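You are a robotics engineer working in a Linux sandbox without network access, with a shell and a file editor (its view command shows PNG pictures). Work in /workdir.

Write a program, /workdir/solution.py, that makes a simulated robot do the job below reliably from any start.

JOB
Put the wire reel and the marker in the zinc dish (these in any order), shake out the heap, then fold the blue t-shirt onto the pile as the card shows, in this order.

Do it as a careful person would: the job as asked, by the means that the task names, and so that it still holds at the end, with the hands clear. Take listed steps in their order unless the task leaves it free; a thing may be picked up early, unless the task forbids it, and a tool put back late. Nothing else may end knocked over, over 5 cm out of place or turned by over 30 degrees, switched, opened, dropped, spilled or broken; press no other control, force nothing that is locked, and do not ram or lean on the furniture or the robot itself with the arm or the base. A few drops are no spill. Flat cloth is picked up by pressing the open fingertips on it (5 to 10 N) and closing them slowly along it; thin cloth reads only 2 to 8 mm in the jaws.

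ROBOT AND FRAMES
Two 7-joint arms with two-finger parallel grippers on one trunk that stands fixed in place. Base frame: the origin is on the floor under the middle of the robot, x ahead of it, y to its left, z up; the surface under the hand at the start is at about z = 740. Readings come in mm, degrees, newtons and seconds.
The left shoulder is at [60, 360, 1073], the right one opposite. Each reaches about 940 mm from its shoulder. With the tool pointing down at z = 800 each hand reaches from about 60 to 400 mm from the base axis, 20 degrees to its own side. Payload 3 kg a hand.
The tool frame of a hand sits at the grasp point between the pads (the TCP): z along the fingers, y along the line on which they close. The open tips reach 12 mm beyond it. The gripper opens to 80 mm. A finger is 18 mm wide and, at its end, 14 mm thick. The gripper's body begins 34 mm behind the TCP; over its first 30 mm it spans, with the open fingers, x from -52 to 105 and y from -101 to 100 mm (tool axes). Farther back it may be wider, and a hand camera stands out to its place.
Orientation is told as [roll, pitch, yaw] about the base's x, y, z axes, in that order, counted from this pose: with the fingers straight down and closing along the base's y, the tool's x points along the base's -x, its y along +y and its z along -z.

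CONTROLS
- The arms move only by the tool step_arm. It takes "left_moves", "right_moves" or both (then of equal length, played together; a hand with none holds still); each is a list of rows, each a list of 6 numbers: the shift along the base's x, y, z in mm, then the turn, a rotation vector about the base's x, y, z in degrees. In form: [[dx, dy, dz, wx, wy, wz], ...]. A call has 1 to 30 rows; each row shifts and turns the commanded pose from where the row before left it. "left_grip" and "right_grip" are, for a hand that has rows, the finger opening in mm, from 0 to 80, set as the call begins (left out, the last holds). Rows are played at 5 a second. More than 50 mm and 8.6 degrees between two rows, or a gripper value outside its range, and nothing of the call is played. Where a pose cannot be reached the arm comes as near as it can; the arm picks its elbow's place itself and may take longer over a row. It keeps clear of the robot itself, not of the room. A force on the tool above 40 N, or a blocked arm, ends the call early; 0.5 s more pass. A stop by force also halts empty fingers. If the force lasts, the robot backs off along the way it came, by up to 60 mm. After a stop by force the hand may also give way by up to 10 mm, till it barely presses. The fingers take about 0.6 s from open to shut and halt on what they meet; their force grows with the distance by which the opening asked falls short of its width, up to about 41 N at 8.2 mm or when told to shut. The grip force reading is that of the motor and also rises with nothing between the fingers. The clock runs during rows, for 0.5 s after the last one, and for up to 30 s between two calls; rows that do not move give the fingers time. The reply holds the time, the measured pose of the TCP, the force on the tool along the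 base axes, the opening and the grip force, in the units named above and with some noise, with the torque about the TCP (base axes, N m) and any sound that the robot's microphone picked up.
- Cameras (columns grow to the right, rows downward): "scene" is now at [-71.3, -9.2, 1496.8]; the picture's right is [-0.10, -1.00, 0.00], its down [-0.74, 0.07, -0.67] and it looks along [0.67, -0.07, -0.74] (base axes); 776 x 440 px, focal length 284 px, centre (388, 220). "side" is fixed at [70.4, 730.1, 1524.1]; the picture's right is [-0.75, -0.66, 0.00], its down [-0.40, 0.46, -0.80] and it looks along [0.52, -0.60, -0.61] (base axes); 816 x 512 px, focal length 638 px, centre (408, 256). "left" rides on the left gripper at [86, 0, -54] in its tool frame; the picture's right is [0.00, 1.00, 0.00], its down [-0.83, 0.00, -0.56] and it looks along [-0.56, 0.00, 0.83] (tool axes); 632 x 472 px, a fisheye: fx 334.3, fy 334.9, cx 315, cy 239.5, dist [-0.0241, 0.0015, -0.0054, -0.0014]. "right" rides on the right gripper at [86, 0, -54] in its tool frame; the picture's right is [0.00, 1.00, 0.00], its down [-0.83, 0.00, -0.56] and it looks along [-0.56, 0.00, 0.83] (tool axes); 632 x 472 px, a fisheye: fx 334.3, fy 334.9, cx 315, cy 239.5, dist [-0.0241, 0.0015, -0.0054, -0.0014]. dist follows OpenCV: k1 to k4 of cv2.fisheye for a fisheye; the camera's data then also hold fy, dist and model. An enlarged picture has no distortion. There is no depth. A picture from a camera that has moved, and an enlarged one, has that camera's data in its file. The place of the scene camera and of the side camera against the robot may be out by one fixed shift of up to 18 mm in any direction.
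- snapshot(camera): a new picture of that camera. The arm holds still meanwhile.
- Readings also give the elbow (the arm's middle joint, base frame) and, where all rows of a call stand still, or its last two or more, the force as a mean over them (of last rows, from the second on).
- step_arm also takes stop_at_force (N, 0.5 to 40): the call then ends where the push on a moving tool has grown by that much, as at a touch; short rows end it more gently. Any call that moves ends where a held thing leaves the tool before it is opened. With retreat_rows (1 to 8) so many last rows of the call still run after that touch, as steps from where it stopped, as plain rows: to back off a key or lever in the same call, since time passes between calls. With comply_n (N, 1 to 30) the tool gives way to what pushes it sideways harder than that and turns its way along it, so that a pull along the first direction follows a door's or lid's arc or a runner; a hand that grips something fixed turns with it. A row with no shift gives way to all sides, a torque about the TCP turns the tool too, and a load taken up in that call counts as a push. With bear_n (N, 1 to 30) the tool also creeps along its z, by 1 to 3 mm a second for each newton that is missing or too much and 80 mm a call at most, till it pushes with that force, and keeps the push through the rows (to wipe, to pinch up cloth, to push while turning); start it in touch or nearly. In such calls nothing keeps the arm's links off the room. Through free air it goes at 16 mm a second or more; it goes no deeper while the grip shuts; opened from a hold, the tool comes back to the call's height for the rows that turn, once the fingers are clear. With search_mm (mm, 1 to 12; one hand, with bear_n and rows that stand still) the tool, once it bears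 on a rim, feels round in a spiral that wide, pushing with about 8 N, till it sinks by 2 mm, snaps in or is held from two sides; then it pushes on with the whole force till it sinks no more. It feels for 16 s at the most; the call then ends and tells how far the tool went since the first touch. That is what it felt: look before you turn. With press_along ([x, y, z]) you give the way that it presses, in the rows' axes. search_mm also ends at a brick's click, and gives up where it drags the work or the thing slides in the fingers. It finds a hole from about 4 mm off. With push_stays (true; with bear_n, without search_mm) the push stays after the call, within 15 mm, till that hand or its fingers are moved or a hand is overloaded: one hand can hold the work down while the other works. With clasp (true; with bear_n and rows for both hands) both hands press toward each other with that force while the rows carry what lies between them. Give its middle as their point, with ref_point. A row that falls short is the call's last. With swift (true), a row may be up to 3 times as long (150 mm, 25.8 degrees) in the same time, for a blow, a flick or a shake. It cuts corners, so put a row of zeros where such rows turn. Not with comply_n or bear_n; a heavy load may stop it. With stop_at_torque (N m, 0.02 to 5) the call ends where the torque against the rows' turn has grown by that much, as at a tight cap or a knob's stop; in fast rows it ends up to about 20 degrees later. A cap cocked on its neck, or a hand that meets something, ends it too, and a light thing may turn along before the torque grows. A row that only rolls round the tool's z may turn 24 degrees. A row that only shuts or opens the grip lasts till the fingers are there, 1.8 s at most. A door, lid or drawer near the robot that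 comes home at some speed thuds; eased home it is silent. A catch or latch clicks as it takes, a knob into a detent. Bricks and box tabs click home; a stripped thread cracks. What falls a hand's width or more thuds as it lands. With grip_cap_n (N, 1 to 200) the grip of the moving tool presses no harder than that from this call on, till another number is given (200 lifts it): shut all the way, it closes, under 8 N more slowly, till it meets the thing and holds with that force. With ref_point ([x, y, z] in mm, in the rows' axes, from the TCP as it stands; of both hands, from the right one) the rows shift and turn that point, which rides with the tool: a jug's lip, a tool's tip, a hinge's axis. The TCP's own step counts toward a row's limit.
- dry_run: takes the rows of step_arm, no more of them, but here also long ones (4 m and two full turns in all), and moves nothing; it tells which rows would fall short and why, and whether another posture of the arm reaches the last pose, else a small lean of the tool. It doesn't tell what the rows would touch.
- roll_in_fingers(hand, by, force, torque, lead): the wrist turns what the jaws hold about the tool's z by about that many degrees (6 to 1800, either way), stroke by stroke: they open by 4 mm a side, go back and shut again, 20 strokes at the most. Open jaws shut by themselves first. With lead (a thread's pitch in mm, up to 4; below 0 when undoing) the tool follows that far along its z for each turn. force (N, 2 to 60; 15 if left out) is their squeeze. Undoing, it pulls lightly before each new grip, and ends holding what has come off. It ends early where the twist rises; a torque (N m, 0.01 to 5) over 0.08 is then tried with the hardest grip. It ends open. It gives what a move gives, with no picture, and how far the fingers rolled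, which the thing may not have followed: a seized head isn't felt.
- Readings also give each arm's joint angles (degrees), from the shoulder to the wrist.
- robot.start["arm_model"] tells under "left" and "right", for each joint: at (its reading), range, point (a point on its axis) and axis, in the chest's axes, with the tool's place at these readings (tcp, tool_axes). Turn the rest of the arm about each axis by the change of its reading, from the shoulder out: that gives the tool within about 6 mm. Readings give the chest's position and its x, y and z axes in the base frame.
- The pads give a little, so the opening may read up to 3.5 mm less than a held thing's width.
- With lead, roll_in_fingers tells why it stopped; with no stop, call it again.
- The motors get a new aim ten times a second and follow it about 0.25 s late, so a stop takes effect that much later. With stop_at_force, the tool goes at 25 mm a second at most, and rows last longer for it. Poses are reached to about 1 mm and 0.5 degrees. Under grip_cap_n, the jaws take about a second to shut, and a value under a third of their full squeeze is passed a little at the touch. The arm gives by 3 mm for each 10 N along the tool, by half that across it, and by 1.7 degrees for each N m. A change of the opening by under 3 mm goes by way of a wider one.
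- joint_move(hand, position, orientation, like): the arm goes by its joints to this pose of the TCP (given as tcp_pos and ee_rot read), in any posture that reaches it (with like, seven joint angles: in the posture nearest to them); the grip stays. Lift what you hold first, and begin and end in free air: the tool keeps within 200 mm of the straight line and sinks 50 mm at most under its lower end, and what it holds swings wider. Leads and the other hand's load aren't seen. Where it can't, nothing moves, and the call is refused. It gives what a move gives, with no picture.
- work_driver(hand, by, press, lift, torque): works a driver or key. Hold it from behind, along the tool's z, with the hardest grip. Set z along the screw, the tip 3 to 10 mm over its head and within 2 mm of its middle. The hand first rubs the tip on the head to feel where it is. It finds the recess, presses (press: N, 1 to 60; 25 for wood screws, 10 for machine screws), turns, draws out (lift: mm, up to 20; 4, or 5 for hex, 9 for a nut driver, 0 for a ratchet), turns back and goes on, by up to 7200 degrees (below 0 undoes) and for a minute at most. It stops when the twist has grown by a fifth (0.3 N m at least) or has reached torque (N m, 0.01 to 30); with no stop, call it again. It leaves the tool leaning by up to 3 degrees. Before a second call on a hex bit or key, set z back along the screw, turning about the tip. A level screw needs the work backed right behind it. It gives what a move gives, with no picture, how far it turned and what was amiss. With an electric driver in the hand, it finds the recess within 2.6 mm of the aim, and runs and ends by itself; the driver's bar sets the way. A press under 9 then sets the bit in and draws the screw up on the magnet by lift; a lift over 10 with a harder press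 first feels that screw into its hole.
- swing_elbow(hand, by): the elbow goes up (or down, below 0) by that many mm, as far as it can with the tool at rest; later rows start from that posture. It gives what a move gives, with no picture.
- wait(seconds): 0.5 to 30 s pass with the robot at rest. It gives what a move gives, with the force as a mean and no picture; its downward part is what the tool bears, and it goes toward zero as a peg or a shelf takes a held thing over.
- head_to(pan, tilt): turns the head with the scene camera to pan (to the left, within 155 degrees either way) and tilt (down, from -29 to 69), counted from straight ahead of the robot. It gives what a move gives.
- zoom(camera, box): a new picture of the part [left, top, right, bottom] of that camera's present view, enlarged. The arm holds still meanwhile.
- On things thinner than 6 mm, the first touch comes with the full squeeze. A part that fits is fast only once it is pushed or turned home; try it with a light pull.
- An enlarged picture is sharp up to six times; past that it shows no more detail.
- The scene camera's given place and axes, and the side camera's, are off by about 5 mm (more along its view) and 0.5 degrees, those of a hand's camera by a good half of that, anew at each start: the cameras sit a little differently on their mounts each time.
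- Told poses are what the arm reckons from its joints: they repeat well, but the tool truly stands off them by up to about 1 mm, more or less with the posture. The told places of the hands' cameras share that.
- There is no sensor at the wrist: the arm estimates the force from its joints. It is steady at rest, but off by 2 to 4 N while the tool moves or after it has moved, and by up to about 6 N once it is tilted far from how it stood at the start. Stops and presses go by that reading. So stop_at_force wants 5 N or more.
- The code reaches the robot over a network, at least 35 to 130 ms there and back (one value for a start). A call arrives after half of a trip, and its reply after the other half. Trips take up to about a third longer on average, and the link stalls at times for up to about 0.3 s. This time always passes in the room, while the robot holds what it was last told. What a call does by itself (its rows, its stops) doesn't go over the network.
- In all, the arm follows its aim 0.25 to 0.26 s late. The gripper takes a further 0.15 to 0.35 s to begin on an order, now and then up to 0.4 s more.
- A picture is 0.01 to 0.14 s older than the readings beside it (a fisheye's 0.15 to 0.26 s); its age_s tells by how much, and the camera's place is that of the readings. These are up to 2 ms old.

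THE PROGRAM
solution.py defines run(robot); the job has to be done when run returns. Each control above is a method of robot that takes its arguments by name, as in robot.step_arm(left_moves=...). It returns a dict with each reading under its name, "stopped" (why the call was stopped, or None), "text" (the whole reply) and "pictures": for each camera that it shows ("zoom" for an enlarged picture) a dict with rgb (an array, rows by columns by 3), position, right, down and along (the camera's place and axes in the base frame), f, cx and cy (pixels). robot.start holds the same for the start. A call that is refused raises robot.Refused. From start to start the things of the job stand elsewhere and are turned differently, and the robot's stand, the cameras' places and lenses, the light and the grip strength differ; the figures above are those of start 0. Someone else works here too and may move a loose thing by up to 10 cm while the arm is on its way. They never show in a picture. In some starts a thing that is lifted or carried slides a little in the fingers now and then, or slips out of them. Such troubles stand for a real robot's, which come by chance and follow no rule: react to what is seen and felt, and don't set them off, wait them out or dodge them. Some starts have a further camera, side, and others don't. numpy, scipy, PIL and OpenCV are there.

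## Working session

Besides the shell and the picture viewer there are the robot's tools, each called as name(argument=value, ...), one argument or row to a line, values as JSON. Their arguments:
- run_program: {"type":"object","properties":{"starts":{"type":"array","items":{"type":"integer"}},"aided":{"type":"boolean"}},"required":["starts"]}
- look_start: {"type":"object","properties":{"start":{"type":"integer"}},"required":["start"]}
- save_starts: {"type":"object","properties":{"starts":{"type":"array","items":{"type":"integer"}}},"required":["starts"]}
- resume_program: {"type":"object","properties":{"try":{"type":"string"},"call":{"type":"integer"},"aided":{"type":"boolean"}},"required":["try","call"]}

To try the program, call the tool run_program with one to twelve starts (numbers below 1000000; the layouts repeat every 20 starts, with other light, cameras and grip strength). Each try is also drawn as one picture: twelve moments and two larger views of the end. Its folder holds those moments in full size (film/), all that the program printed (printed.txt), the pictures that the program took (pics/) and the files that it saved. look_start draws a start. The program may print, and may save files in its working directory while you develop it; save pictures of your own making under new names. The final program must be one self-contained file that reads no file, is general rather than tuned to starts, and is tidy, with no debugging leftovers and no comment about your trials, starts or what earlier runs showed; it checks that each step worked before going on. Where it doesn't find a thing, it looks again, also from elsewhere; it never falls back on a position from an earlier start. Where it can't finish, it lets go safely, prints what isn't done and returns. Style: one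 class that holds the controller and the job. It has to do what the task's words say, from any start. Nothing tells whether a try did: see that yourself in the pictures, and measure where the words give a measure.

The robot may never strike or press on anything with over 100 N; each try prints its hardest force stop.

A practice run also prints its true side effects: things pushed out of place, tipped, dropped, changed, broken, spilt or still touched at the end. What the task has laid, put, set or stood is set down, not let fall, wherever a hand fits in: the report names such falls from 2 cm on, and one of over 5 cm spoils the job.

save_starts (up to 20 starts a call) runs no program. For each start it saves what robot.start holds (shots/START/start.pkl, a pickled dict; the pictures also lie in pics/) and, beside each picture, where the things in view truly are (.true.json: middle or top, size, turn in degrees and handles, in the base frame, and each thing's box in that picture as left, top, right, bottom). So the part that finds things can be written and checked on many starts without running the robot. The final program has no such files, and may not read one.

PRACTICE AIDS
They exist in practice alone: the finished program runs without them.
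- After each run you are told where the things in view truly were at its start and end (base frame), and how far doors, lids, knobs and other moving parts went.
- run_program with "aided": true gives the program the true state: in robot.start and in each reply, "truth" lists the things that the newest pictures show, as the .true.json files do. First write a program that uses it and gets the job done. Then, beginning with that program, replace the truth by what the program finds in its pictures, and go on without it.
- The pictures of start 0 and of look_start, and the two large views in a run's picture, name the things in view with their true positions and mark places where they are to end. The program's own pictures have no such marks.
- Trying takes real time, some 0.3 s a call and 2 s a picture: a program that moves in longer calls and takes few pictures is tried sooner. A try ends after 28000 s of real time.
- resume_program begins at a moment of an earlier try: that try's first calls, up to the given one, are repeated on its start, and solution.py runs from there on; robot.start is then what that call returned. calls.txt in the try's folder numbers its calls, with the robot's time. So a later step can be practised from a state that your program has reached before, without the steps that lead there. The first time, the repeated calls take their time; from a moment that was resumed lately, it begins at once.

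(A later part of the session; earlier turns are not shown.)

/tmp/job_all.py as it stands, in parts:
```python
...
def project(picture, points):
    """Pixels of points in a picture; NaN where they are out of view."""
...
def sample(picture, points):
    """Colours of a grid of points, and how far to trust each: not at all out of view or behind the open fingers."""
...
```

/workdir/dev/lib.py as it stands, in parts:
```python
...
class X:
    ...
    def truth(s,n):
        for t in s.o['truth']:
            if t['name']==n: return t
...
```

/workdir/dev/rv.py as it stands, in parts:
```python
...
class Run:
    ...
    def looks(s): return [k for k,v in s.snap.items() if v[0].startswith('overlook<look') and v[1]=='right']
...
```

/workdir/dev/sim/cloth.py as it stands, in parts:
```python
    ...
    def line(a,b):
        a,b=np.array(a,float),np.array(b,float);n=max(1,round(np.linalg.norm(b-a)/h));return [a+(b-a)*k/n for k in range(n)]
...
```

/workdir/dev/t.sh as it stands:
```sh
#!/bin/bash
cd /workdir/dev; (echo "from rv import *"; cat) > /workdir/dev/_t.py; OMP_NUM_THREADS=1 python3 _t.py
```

View /workdir/dev/out/a.png

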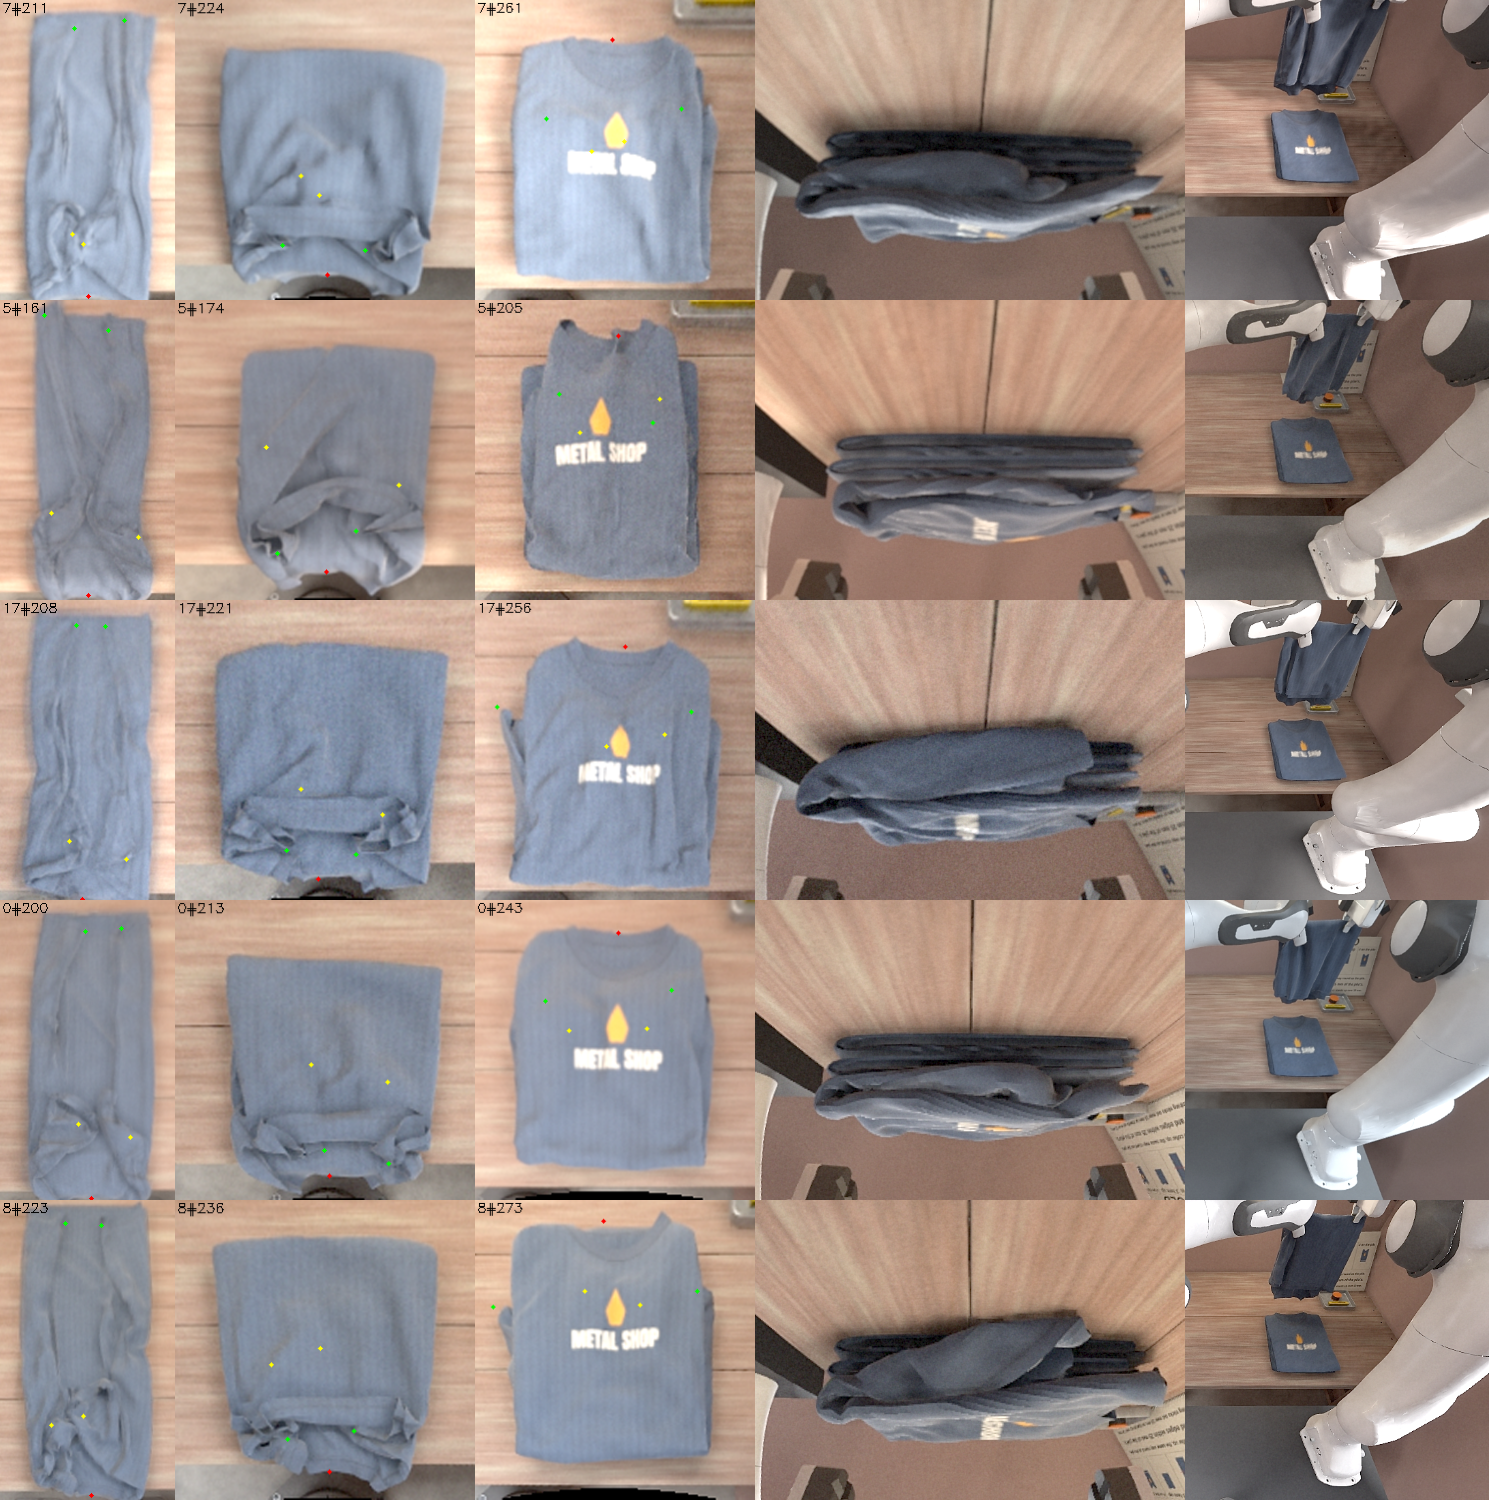

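View /workdir/dev/out/b.png

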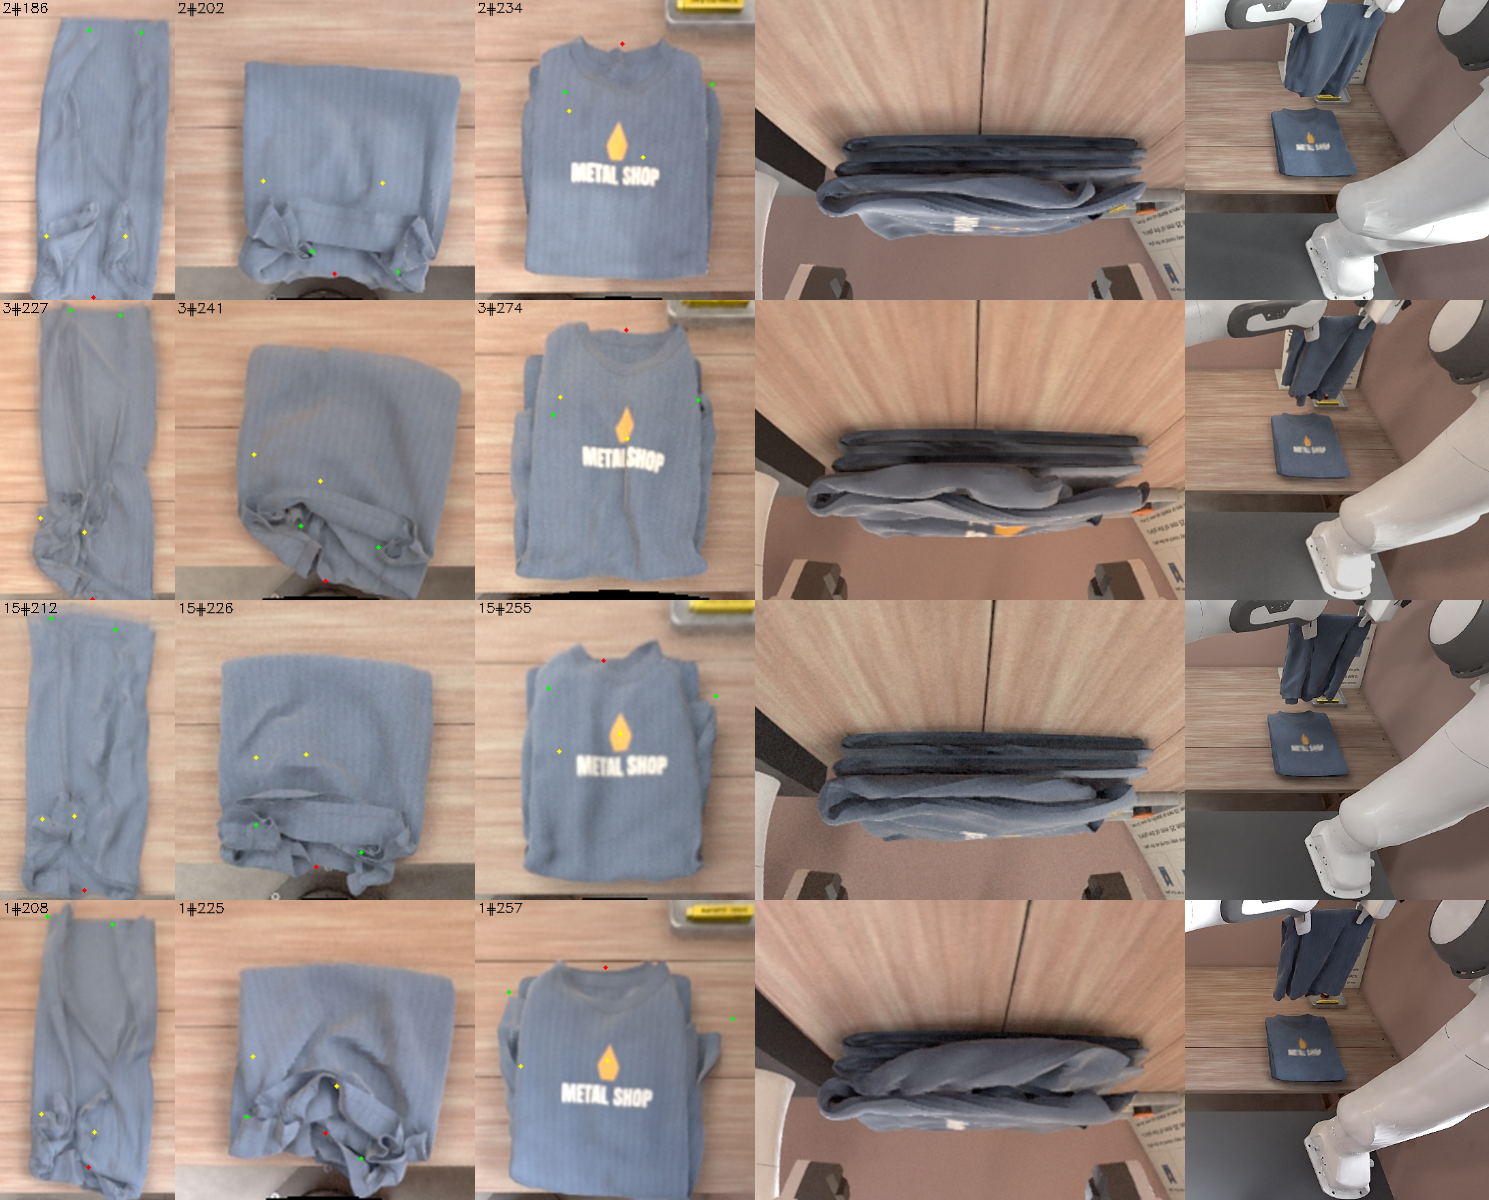

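```bash
cd /workdir/dev; for s in 7 5 17 0 8 2 3 15 1; do echo "== $s $(grep VAR ../runs/027_start$s/log.txt)"; awk '/   packet/{f=1} f&&/pile \[/{exit} f' ../runs/027_start$s/log.txt | sed 's/ q\[[^]]*\]//g; s/ r\[[^]]*\]//g' | grep -v 'rest<\|snapshot right\|snapshot left\|press<\|let_go' | cut -c1-170 | head -14; done
```

```text
== 7 VAR (12, 170, 230) 42 3
   packet [90, 355] [-104, 356] [124, 130, 134, 136, 136, 138, 138, 138, 136, 130] [-132, -132, -138, -142, -146, -148, -150, -152, -154, -132]
#249 t369.1|4744 scoop<onto_pile 1  l:515,85,758 F2,1,6 w36.6 r:512,-109,758 F-1,1,5 w36.2
#250 t370.5|4774 scoop<onto_pile 1  l:508,86,759 F0,0,7 w19.6 r:505,-109,758 F1,1,8 w18.4
     ! the left forearm leant on something, up to 5 N
#251 t372.4|4820 scoop<onto_pile 1  l:508,86,761 F-1,1,9 w9.8 r:504,-109,759 F-1,-1,9 w9.2
     ! the left forearm leant on something, up to 11 N
   near 282.51 365.68 653.2
#252 t375.9|4932 carry<sweep 14  l:652,-251,1185 F-1,2,-1 w8.0 r:652,-446,1187 F-1,0,-1 w8.2
#253 t0.0|4935 onto_pile snapshot scene
     shirt 636,-268,911 626,-435,906 639,-364,973 639,-318,1005 676,-339,836 top 1204 open 0.07
#254 t379.6|5048 carry<sweep 15  l:310,-252,819 F2,2,0 w8.0 r:310,-446,819 F0,1,1 w8.4
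#255 t385.1|5195 slip_off<onto_pile 1  l:310,-252,818 F0,3,1 w25.8 r:311,-447,818 F0,1,0 w26.4
#256 t386.5|5228 slip_off<onto_pile 3  l:278,-252,908 F1,3,1 w43.8 r:278,-447,908 F-1,2,0 w44.2
     shirt 518,-245,790 533,-453,789 482,-365,796 468,-314,796 638,-346,781 top 823 open 0.33
== 5 VAR (20, 210, 255) 0 3
   packet [64, 361] [-88, 363] [110, 120, 124, 122, 124, 110, 114, 114, 112, 110] [-126, -126, -122, -126, -130, -132, -134, -138, -140, -138]
#195 t297.5|3832 pinch<onto_pile 1  l:531,58,764 F1,1,7 w6.7 r:533,-93,762 F-1,0,6 w7.0
   near 281.21 371.7 657.9
#196 t301.3|3926 carry<sweep 14  l:657,-269,1193 F0,-1,2 w6.3 r:657,-421,1192 F-1,0,-1 w6.7
#197 t0.0|3929 onto_pile snapshot scene
     shirt 635,-281,896 652,-398,927 664,-393,912 673,-285,1017 650,-354,846 top 1210 open 0.07
#198 t305.0|4046 carry<sweep 15  l:310,-269,819 F3,0,4 w6.3 r:310,-420,819 F-1,0,0 w6.7
#199 t310.6|4158 slip_off<onto_pile 1  l:309,-269,818 F0,-1,3 w26.3 r:310,-420,818 F-1,-1,-1 w25.5
#200 t312.6|4184 slip_off<onto_pile 3  l:278,-268,908 F1,-1,1 w44.0 r:277,-420,908 F-1,0,-2 w43.7
     shirt 556,-265,785 511,-409,784 547,-419,780 496,-296,794 644,-355,781 top 828 open 0.27
#204 t317.4|4194 peek 3  r:383,-345,1200 F-2,1,-1 w79.5
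#206 t320.0|4200  8  l:432,-15,879 F0,-1,3 w79.9
#208 t322.7|4205 rest 7  l:330,210,1400 F2,-1,1 w79.9 r:329,-209,1399 F-2,-1,-1 w79.5
#209 t324.0|4206 peek<pile_view 3  r:385,-345,1200 F-1,0,-2 w79.5
== 17 VAR (12, 170, 230) 30 1
   packet [96, 360] [-88, 358] [134, 136, 136, 136, 142, 144, 144, 146, 146, 128] [-136, -134, -136, -134, -138, -138, -140, -138, -142, -136]
#242 t371.7|4839 scoop<onto_pile 1  l:536,87,760 F-1,-1,7 w5.3 r:528,-98,758 F0,0,8 w3.9
#245 t380.2|5089 scoop<onto_pile 1  l:528,87,759 F-2,0,8 w7.3 r:520,-98,759 F0,0,7 w8.4
   near 281.73 368.78 655.51
#246 t383.7|5217 carry<sweep 14  l:655,-258,1189 F-2,-2,0 w7.0 r:655,-444,1189 F0,0,0 w8.1
#247 t0.0|5220 onto_pile snapshot scene
     shirt 658,-252,920 628,-460,917 634,-423,963 629,-336,987 675,-362,847 top 1215 open 0.07
#248 t387.4|5316 carry<sweep 15  l:309,-257,818 F-1,0,0 w7.0 r:310,-443,818 F1,0,1 w8.1
#249 t388.6|5344 slip_off<onto_pile 1  l:309,-258,818 F-2,-1,0 w26.0 r:310,-443,818 F1,1,0 w26.0
#250 t390.5|5376 slip_off<onto_pile 3  l:278,-257,908 F-2,-1,0 w44.0 r:279,-443,908 F0,1,0 w44.2
#252 t395.7|5382 repose<rest joint_move  r:330,-210,1400 F0,-2,0 w80.1
     shirt 535,-169,769 528,-468,791 493,-427,792 475,-338,784 628,-366,781 top 821 open 0.34
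#255 t397.1|5388 peek 3  r:382,-350,1200 F-1,-1,0 w80.1
#257 t399.6|5392  8  l:431,-19,881 F-3,-2,2 w80.1
== 0 VAR (20, 210, 255) 42 1
   packet [80, 358] [-90, 351] [124, 128, 132, 134, 132, 132, 132, 134, 134, 130] [-128, -134, -136, -142, -144, -146, -146, -144, -144, -74]
#233 t374.3|4990 scoop<onto_pile 1  l:518,72,761 F-1,1,9 w7.8 r:512,-96,762 F-3,0,8 w8.1
   near 297.01 364.52 666.54
#234 t378.1|5125 carry<sweep 14  l:666,-262,1184 F-2,-1,0 w6.5 r:666,-432,1185 F-1,0,0 w7.3
#235 t0.0|5131 onto_pile snapshot scene
     shirt 652,-280,895 651,-436,890 660,-408,980 637,-309,1007 669,-359,837 top 1202 open 0.08
#236 t382.0|5273 carry<sweep 15  l:326,-260,820 F1,-1,0 w6.5 r:325,-430,819 F1,0,0 w7.3
#237 t383.0|5302 slip_off<onto_pile 1  l:326,-260,819 F-1,-1,0 w25.5 r:325,-430,818 F0,0,0 w26.3
#238 t385.0|5331 slip_off<onto_pile 3  l:294,-260,909 F-1,0,-1 w43.7 r:293,-431,908 F-2,-1,-1 w44.2
     shirt 545,-243,790 561,-438,789 503,-400,793 500,-280,785 649,-356,781 top 824 open 0.31
#242 t389.9|5342 peek 3  r:398,-346,1201 F-2,0,0 w80.1
#244 t392.6|5347  8  l:447,-16,880 F2,0,-2 w79.6
#246 t395.5|5352 rest 7  l:330,204,1399 F0,0,-1 w79.6 r:329,-216,1400 F-2,1,0 w80.1
#247 t396.9|5354 peek<pile_view 3  r:399,-346,1201 F-2,0,1 w80.1
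== 8 VAR (12, 170, 230) 30 1
   packet [96, 363] [-112, 364] [110, 120, 126, 130, 136, 138, 138, 140, 142, 142] [-130, -134, -142, -148, -150, -152, -156, -156, -156, -152]
#259 t379.3|4828 scoop<onto_pile 1  l:550,98,762 F2,-1,5 w3.6 r:551,-111,761 F-1,1,8 w8.5
#262 t385.1|4989 scoop<onto_pile 1  l:541,97,764 F0,-1,8 w9.2
   near 302.15 373.68 680.83
#263 t388.6|5097 carry<sweep 14  l:679,-243,1193 F2,1,0 w7.1 r:680,-452,1195 F0,0,0 w7.7
#264 t0.0|5100 onto_pile snapshot scene
     shirt 701,-225,921 654,-443,909 668,-374,953 651,-290,937 673,-320,841 top 1213 open 0.08
#265 t392.3|5224 carry<sweep 15  l:332,-243,819 F2,-2,1 w7.1 r:331,-452,819 F1,1,2 w7.7
#266 t393.5|5259 slip_off<onto_pile 1  l:332,-243,819 F2,-1,0 w26.0 r:331,-453,819 F0,0,2 w25.6
#267 t394.6|5286 slip_off<onto_pile 3  l:299,-243,908 F0,0,0 w44.1 r:299,-452,908 F1,0,1 w43.5
#269 t399.1|5292 repose<rest joint_move  l:331,200,1400 F0,-1,1 w79.9
     shirt 535,-163,742 560,-476,791 539,-389,789 560,-304,780 667,-332,775 top 825 open 0.34
#272 t400.4|5297 peek 3  r:403,-348,1200 F1,0,1 w79.7
#274 t402.7|5301  8  l:450,-17,881 F2,1,1 w79.9
== 2 VAR (20, 210, 255) 30 1
   packet [80, 346] [-92, 344] [128, 120, 120, 124, 126, 130, 132, 134, 136, 16] [-72, -134, -142, -144, -148, -148, -148, -146, -146, 0]
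#223 t352.8|4485 scoop<onto_pile 1  l:510,51,760 F0,-1,7 w7.0 r:498,-119,759 F0,0,8 w6.2
   near 289.87 355.02 649.88
#224 t356.4|4607 carry<sweep 14  l:649,-271,1176 F0,1,-3 w6.8 r:650,-443,1176 F0,0,-2 w6.2
#225 t0.0|4611 onto_pile snapshot scene
     shirt 621,-295,893 636,-459,870 619,-399,1007 646,-297,954 661,-362,850 top 1196 open 0.08
#226 t360.2|4718 carry<sweep 15  l:319,-271,818 F1,0,0 w6.8 r:318,-443,819 F2,0,-1 w6.2
#227 t366.6|4840 slip_off<onto_pile 1  l:320,-271,818 F0,0,-1 w25.8 r:318,-443,819 F1,0,-3 w26.4
#228 t368.6|4869 slip_off<onto_pile 3  l:288,-271,909 F0,-1,0 w43.8 r:287,-442,908 F0,0,-1 w44.2
#230 t374.2|4877 repose<rest joint_move  r:330,-209,1400 F2,0,1 w80.0
     shirt 559,-273,782 570,-499,792 458,-394,784 529,-279,790 632,-361,794 top 817 open 0.30
#233 t375.7|4882 peek 3  r:390,-358,1200 F1,0,-1 w80.0
#235 t378.3|4889  8  l:439,-25,881 F0,0,-1 w80.0
#237 t381.4|4894 rest 7  l:329,209,1399 F1,1,-1 w80.0 r:331,-210,1399 F1,-1,-1 w80.0
== 3 VAR (12, 170, 230) 42 1
   packet [64, 352] [-110, 339] [84, 114, 122, 124, 124, 122, 120, 118, 114, 102] [-134, -138, -144, -150, -154, -158, -162, -164, -154, -16]
#264 t401.1|5290 scoop<onto_pile 1  l:532,52,760 F-1,-1,8 w8.8 r:513,-121,762 F-1,0,7 w7.3
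   near 290.26 355.36 650.62
#265 t405.3|5401 carry<sweep 14  l:650,-259,1175 F-2,2,0 w7.9 r:651,-434,1176 F1,0,-1 w6.8
#266 t0.0|5404 onto_pile snapshot scene
     shirt 660,-284,915 640,-445,879 642,-348,969 686,-256,935 668,-362,823 top 1199 open 0.07
#267 t409.7|5503 carry<sweep 15  l:319,-260,818 F0,-1,0 w7.9 r:319,-434,818 F2,0,-2 w6.8
#268 t410.9|5521 slip_off<onto_pile 1  l:319,-260,818 F0,-1,0 w25.9 r:319,-434,817 F0,1,-2 w25.7
#269 t412.8|5542 slip_off<onto_pile 3  l:287,-260,908 F1,-1,0 w43.9 r:289,-434,907 F1,0,-2 w43.7
     shirt 523,-256,795 546,-478,801 487,-369,800 551,-266,780 654,-368,783 top 820 open 0.30
#273 t418.3|5549 peek 3  r:395,-347,1200 F0,1,0 w79.7
#275 t420.6|5553  8  l:443,-17,881 F-2,0,1 w80.0
#277 t423.2|5556 rest 7  l:330,210,1399 F0,-1,0 w80.0 r:330,-210,1400 F0,2,0 w79.7
#278 t424.6|5557 peek<pile_view 3  r:395,-346,1200 F-1,2,-1 w79.7
== 15 VAR (20, 210, 255) 0 1
   packet [78, 344] [-102, 336] [124, 120, 122, 126, 128, 128, 128, 128, 130, 0] [-118, -146, -146, -150, -154, -156, -154, -152, -150, 0]
#245 t365.1|4783 pinch<onto_pile 1  l:517,80,761 F0,0,6 w6.4 r:500,-98,765 F0,-1,8 w7.3
   near 286.96 350.06 642.02
#246 t368.6|4880 carry<sweep 14  l:641,-260,1172 F1,1,0 w6.2 r:642,-440,1172 F2,0,0 w7.1
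#247 t0.0|4883 onto_pile snapshot scene
     shirt 611,-263,872 631,-446,874 621,-342,963 647,-255,993 660,-323,857 top 1193 open 0.08
#248 t372.2|4987 carry<sweep 15  l:314,-261,818 F1,0,2 w6.3 r:314,-441,819 F2,-1,0 w7.1
#249 t373.1|5016 slip_off<onto_pile 1  l:314,-261,817 F0,-1,0 w26.2 r:314,-441,819 F1,-2,0 w26.0
#250 t375.0|5053 slip_off<onto_pile 3  l:283,-261,907 F0,0,1 w44.2 r:283,-440,908 F0,0,-1 w44.0
     shirt 565,-248,793 552,-506,775 494,-359,789 467,-264,811 607,-333,789 top 825 open 0.28
#254 t380.3|5063 peek 3  r:388,-350,1200 F1,0,2 w80.0
#256 t383.4|5068  8  l:435,-21,881 F1,1,-2 w80.0
#258 t386.4|5073 rest 7  l:330,210,1400 F-1,0,2 w80.0 r:330,-210,1400 F1,-1,0 w80.0
#259 t387.6|5075 peek<pile_view 3  r:388,-351,1200 F1,-1,1 w80.0
== 1 VAR (20, 210, 255) 42 3
   packet [70, 354] [-116, 352] [0, 128, 126, 126, 122, 122, 120, 120, 118, 96] [0, -140, -148, -156, -160, -164, -168, -166, -162, -112]
#245 t379.1|4954 scoop<onto_pile 1  l:497,64,761 F0,-1,4 w34.2 r:488,-124,758 F1,-1,2 w35.8
#246 t380.4|4992 scoop<onto_pile 1  l:490,64,761 F0,0,6 w17.0 r:481,-124,758 F1,0,6 w18.2
     ! the right forearm leant on something, up to 5 N
#247 t382.3|5066 scoop<onto_pile 1  l:489,64,762 F-2,0,11 w7.4 r:480,-124,759 F-2,2,11 w8.6
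     ! the left forearm leant on something, up to 13 N
   near 270.0 362.98 637.98
#248 t385.7|5201 carry<sweep 14  l:637,-241,1184 F1,0,1 w6.4 r:637,-429,1183 F0,1,0 w8.3
     ! the left forearm leant on something, up to 8 N
#249 t0.0|5205 onto_pile snapshot scene
     shirt 616,-214,877 632,-451,893 615,-327,974 653,-231,1017 661,-333,864 top 1205 open 0.08
#250 t389.4|5309 carry<sweep 15  l:299,-242,820 F2,1,4 w6.7 r:298,-429,819 F0,-1,1 w8.3
#251 t395.0|5409 slip_off<onto_pile 1  l:298,-242,818 F0,0,2 w25.6 r:298,-429,818 F-1,-1,0 w26.2
#252 t396.2|5429 slip_off<onto_pile 3  l:267,-241,908 F0,-1,3 w43.5 r:266,-429,908 F-1,0,1 w44.2
```

```bash
cd /workdir/dev; ./t.sh <<'E'
def gam(p,s=1):
    im=cv2.imread(p).astype(float);im=im*(120/np.percentile(im,60));return (255*np.clip(im/255,0,1)**.55).astype(np.uint8)
ims=[]
for st in [7,5,17,0,8,2,3,15,1]:
    R=Run(27,st);S=R.snap
    hang=[k for k,v in S.items() if v[0].startswith('onto_pile')][0];c=ld(S[hang][2]);t=R.truth[hang]
    im=gam(S[hang][2]);pp=project(c,t);cen=project(c,np.array([t[4,0],t[4,1],1000.]))
    x0=int(cen[0]-90);im=cv2.resize(im[0:170,x0:x0+180],None,fx=2.3,fy=2.3,interpolation=cv2.INTER_CUBIC)
    for p,col in zip(pp,[(0,255,0)]*2+[(0,255,255)]*2+[(0,0,255)]):
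        if np.isfinite(p[0]): cv2.circle(im,(int((p[0]-x0)*2.3),int(p[1]*2.3)),3,col,-1)
    cv2.putText(im,str(st),(3,16),0,.6,(0,255,0),2);ims.append(im)
out(ims,3)
E
```

```text
(no output)
```

View /workdir/dev/out/a.png

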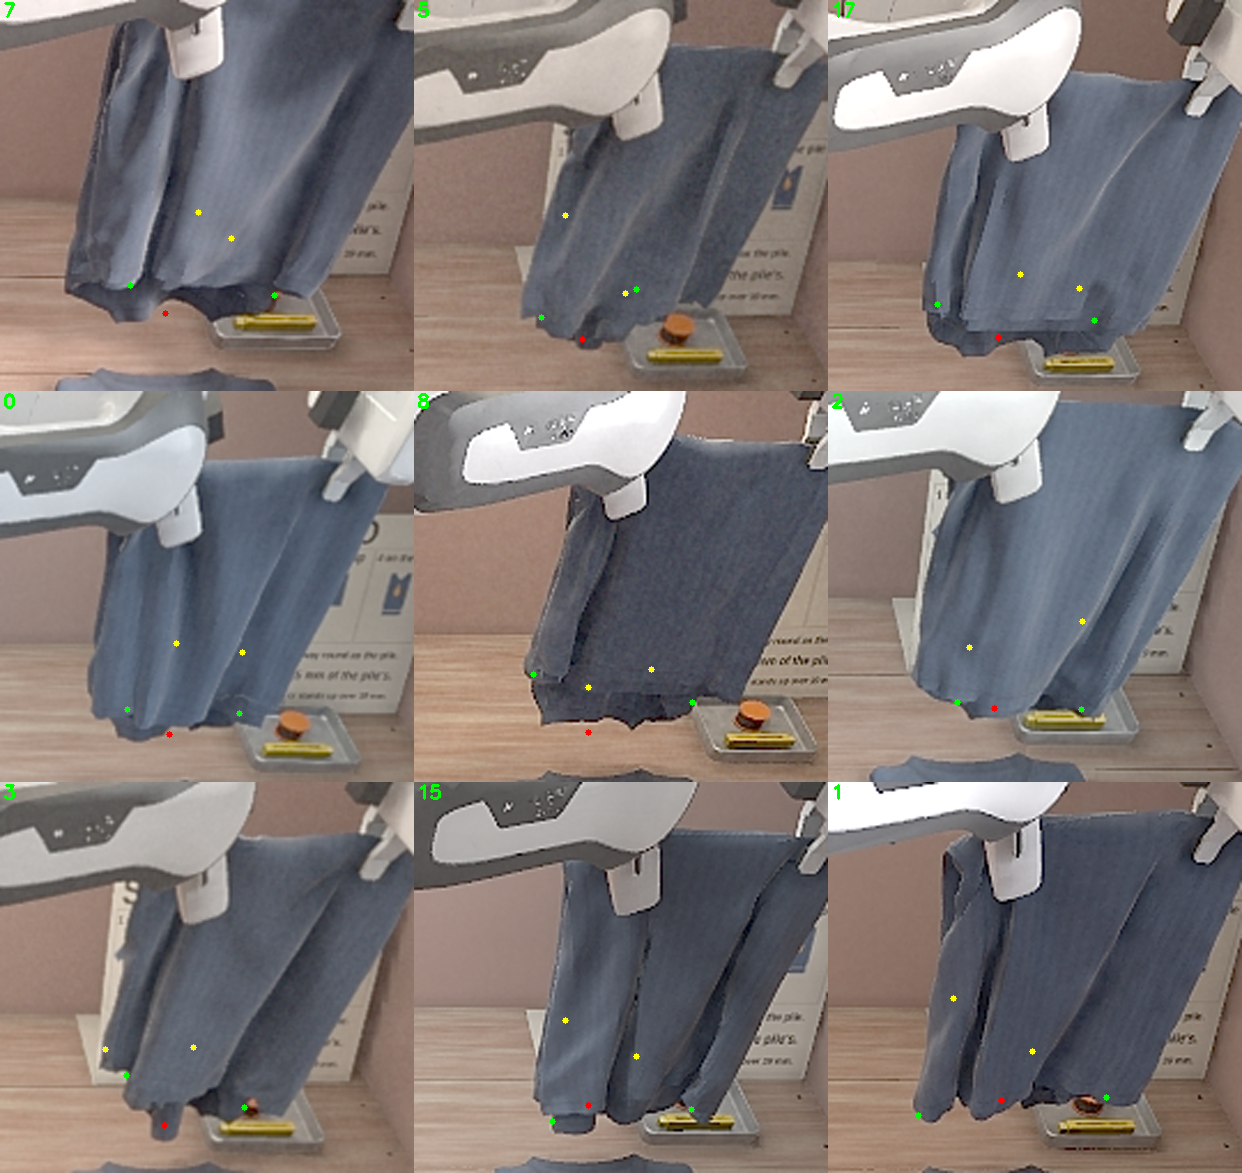

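```bash
cd /workdir/dev; ./t.sh <<'E'
def gam(p,s=1):
    im=cv2.imread(p).astype(float);im=im*(120/np.percentile(im,60));return (255*np.clip(im/255,0,1)**.6).astype(np.uint8)
ims=[]
for st in [0,7,2,3]:
    R=Run(27,st);S=R.snap
    done=[i for i,l in enumerate(R.L) if l=='DONE'][0];last=int([l for l in R.L[:done] if l.startswith('#')][-1].split()[0][1:])
    pk=[k for k,v in S.items() if v[0].startswith('peek') and v[1]=='left'][0]
    side=[k for k,v in S.items() if v[1]=='left' and k>pk+5 and k<last and not v[0].startswith(('overlook','peek'))][0]
    c=ld(S[side][2]);print(c['position'],c['along'])
    on=[k for k,v in S.items() if v[0].startswith('peek') and k<side][-1]
    # upright plane through the pile's middle
    py=ld(S[on][2])['position'][1]
    X,Z=np.meshgrid(np.arange(700,240,-.6),np.arange(880,690,-.6));P3=np.dstack([X,X*0+py,Z]);c['rgb']=gam(S[side][2]);im=sample(c,P3)[0].astype(np.uint8).copy()
    for z in (780,800,820,840): cv2.line(im,(0,int((880-z)/.6)),(30,int((880-z)/.6)),(0,255,0),1)
    c=ld(S[on][2]);c['rgb']=gam(S[on][2]);Y,X=np.meshgrid(np.arange(py+200,py-200,-1.),np.arange(700,240,-460/im.shape[0]));t=sample(c,np.dstack([X,Y,X*0+795]))[0].astype(np.uint8)
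    ims.append(np.hstack([im,t]))
out(ims,1)
E
```

```text
[446.3  85.6 865.6] [ 0.0022 -0.9624 -0.2717]
[432.4  81.8 865.8] [-0.0013 -0.9618 -0.2736]
[439.   75.2 865.8] [-8.000e-04 -9.630e-01 -2.695e-01]
[442.7  83.3 865.3] [ 0.0025 -0.9637 -0.267 ]
```

View /workdir/dev/out/a.png

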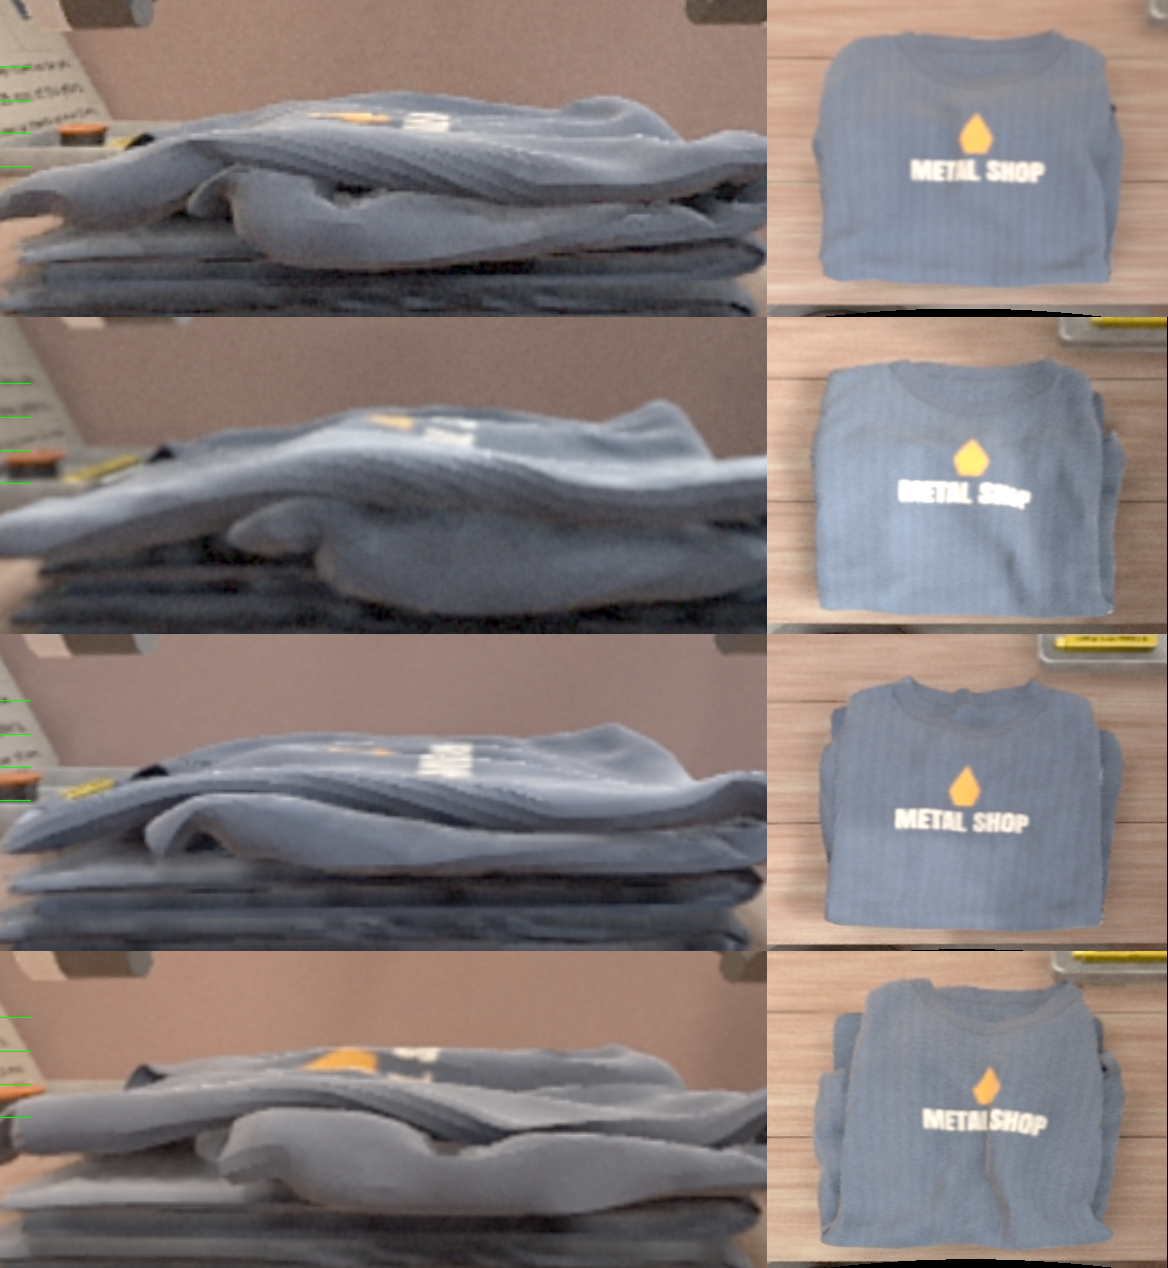

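View /workdir/runs/027_start0/film.png

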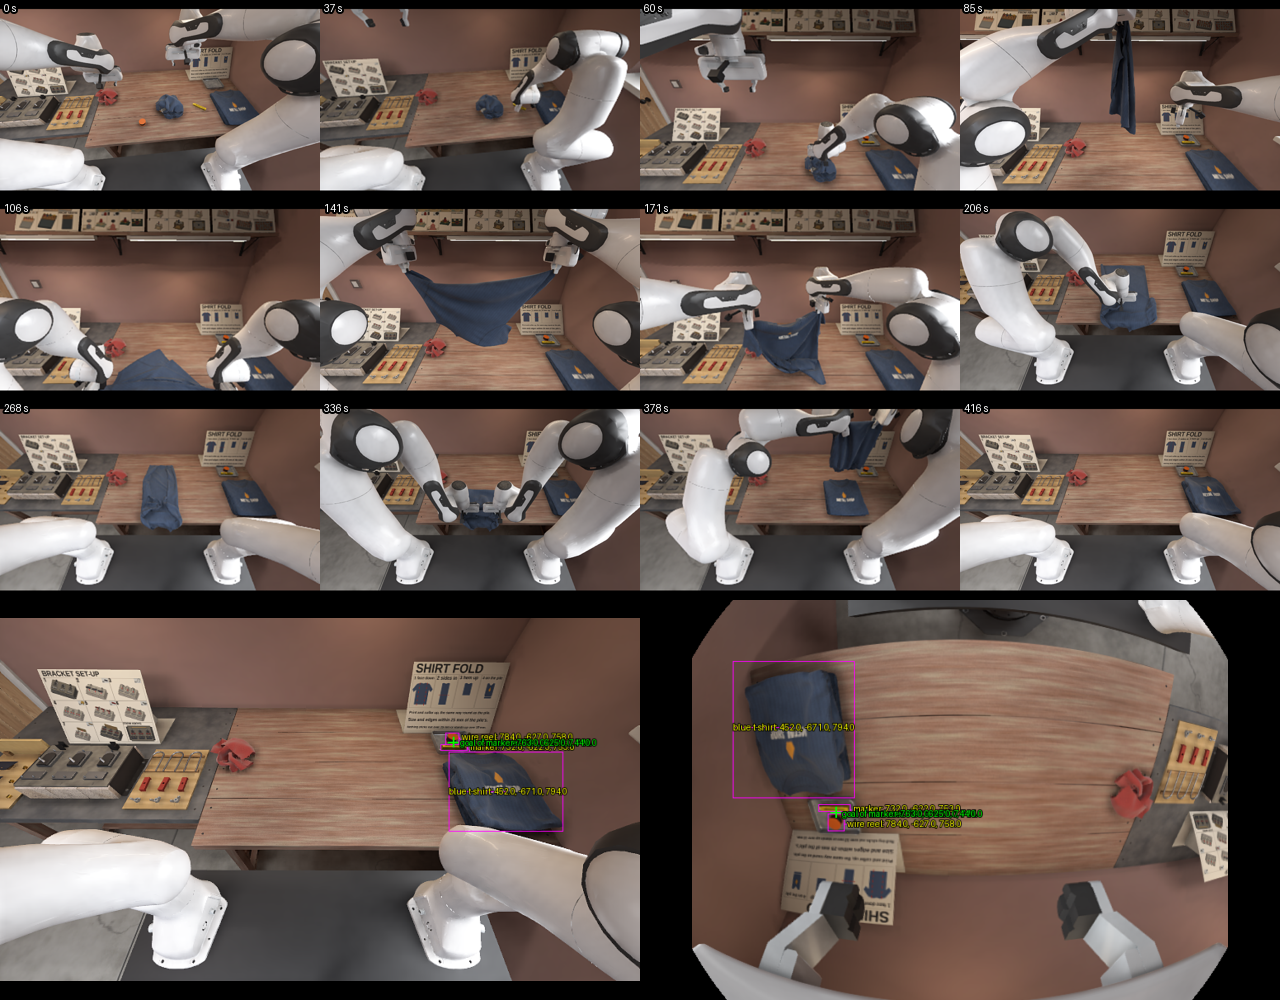

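```bash
cd /workdir/dev; ./t.sh <<'E'
ims=[]
for st in [7,0,2,5,3,15,1,8,17]:
    R=Run(27,st);f=[i for i,l in enumerate(R.L) if l.startswith('FLAT')][0];k0=int([l for l in R.L[:f] if l.startswith('#')][-1].split()[0][1:])
    L=[k for k in R.looks() if k>=k0][:4]
    ims+= [R.img(k,(230,560),(-360,360),1.25) for k in L]
out(ims,4)
E
for s in 7 5 17 0 8 2 3 15 1; do echo $s $(grep 'pinch<draw_in' ../runs/027_start$s/log.txt | grep -o ' w[0-9.]*') '|' $(grep 'pinch<turn_over' ../runs/027_start$s/log.txt | grep -o ' w[0-9.]*'); done; for s in 18 10 3; do echo == $s; grep -v '^#\|shirt [0-9]\|thing' ../runs/027_start$s/log.txt | sed '/^FLAT/q' | cut -c1-150; done
```

```text
7 w3.6 w4.4 w4.0 w4.0 | w2.6 w4.0 w3.4 w5.4 w4.2 w6.0
5 w4.4 | w5.9 w4.4 w0.0 w3.7 w3.0 w1.9 w2.2
17 w2.0 w4.2 w2.0 w5.0 | w7.6 w7.6 w2.8 w3.4 w3.4 w3.4
0 w4.7 w3.4 w2.6 | w2.1 w5.2 w6.0 w3.1 w1.8 w3.9
8 w5.0 w2.2 w4.6 w4.2 w5.2 | w3.4 w2.7 w4.1 w4.1 w2.7 w3.6
2 w4.2 w2.0 w5.2 w3.2 | w5.0 w4.2 w5.2 w6.2 w0.0 w4.0 w2.0
3 w4.4 w6.6 | w3.5 w4.2 w6.8 w6.9 w2.0 w2.9
15 w2.2 w6.2 w4.6 w2.7 | w7.7 w3.9 w2.1 w3.5 w3.1 w3.5
1 w5.1 w4.8 | w4.5 w5.4 w1.3 w7.0 w3.5 w0.0 w0.0 w4.5 w1.9
== 18
VAR (20, 210, 255) 30 3
     ! stopped in row 7 (right hand): the force on the tool changed by as much as was asked; the commanded pose now lies on the row's line, as far alo
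     ! stopped in row 8 (right hand): the force on the tool changed by as much as was asked; the commanded pose now lies on the row's line, as far alo
   fits 40994 0
   collar [502, -46, -85] 12.250219
   lowest 1280.36 [625, -30, 1286] 0.92
   lowest 1052.34 [605, -48, 1057] 0.22
   lowest 1050.5 [670, -22, 1039] 0.64
   sag 40.25 572.2 577.83
   diagonal 581.01 97398
   lowest 1035.68 [650, -52, 1021] 1.63
   sag 47.45 588.9 596.5
   diagonal 599.22 88344
   lowest 1060.09 [655, -35, 1026] 0.92
   sag 47.25 582.7 590.31
   diagonal 593.78 81945
   lowest 1014.66 [637, -10, 994] 2.3
   sag 44.6 611.9 618.37
   diagonal 622.47 95895
FAILED the shirt does not hang open
   fits 67806 0
   collar [619, 43, 170] 8.206612
   grab left [641, 134]
   lowest 885.0 [588, -33, 890] 0.62
   sag 57.5 712.5 721.72
   sag 43.55 722.2 727.43
   diagonal 722.97 187182
   fits 195069 0
   collar [598, 232, 225] 1.1397893
   grab left [719, -148]
   lowest 885.0 [562, 27, 857] 0.66
   sag -12.4 741.6 741.6
   diagonal 752.79 208755
   fits 228681 712
   collar [625, 250, 221] 1.6561693
TIMEOUT
== 10
VAR (12, 170, 230) 30 3
     ! stopped in row 8 (right hand): the force on the tool changed by as much as was asked; the commanded pose now lies on the row's line, as far alo
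     ! stopped in row 8 (right hand): the force on the tool changed by as much as was asked; the commanded pose now lies on the row's line, as far alo
   fits 40838 0
   collar [506, 55, 276] 12.2121315
   lowest 1268.62 [629, -9, 1282] 1.8
   lowest 1061.59 [632, -20, 1047] 1.32
   lowest 1050.23 [662, -23, 1050] 0.36
   lowest 1052.9 [647, -43, 1031] 1.1
   sag 53.3 576.8 586.57
   sag 46.7 585.6 593.0
   diagonal 587.37 77031
   lowest 1059.2 [662, -23, 1027] 0.27
   sag 70.35 582.3 599.06
   sag 57.75 599.3 610.33
   diagonal 592.83 84654
   lowest 970.9 [631, -20, 965] 1.21
   sag 35.05 640.1 643.93
   diagonal 649.92 162144
   fits 172156 0
   collar [398, 327, -84] 9.467475
   grab right [605, -269]
   lowest 885.0 [708, -28, 865] 14.83
   sag 4.3 744.1 744.15
   diagonal 754.58 199467
   fits 187325 0
   collar [510, 282, 231] 3.728274
   grab left [677, -90]
   lowest 895.05 [614, 5, 860] 1.96
   sag 32.8 738.8 741.71
   diagonal 750.04 173772
   fits 223294 0
   collar [641, 224, 222] 1.3918372
   grab left [727, -175]
TIMEOUT
== 3
VAR (12, 170, 230) 42 1
     ! stopped in row 8 (right hand): the force on the tool changed by as much as was asked; the commanded pose now lies on the row's line, as far alo
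     ! stopped in row 8 (right hand): the force on the tool changed by as much as was asked; the commanded pose now lies on the row's line, as far alo
   fits 37412 0
   collar [498, 54, -85] 12.204966
   lowest 1289.74 [614, 25, 1273] 2.56
   lowest 885.0 [512, 33, 891] 0.51
   sag 68.05 719.4 732.16
   sag 49.95 733.3 740.07
   diagonal 730.42 195768
   fits 88556 0
   collar [634, 17, 260] 6.608818
   grab left [769, -2]
   lowest 894.0 [561, -36, 921] 3.93
   sag -23.7 678.0 678.0
   diagonal 690.14 225909
   fits 229950 0
   collar [596, 308, 226] 1.2762214
   grab left [723, -71]
   lowest 885.0 [566, 73, 861] 1.21
   sag 8.1 742.3 742.48
   diagonal 752.79 223362
   fits 225675 688
   collar [628, 242, 224] 2.65104
   fits 290544 0
   flat [192, 0, -2] [454, 456, 460] 1.0 0.19 -0.02 2.83
FLAT [192, 0, -2]
```

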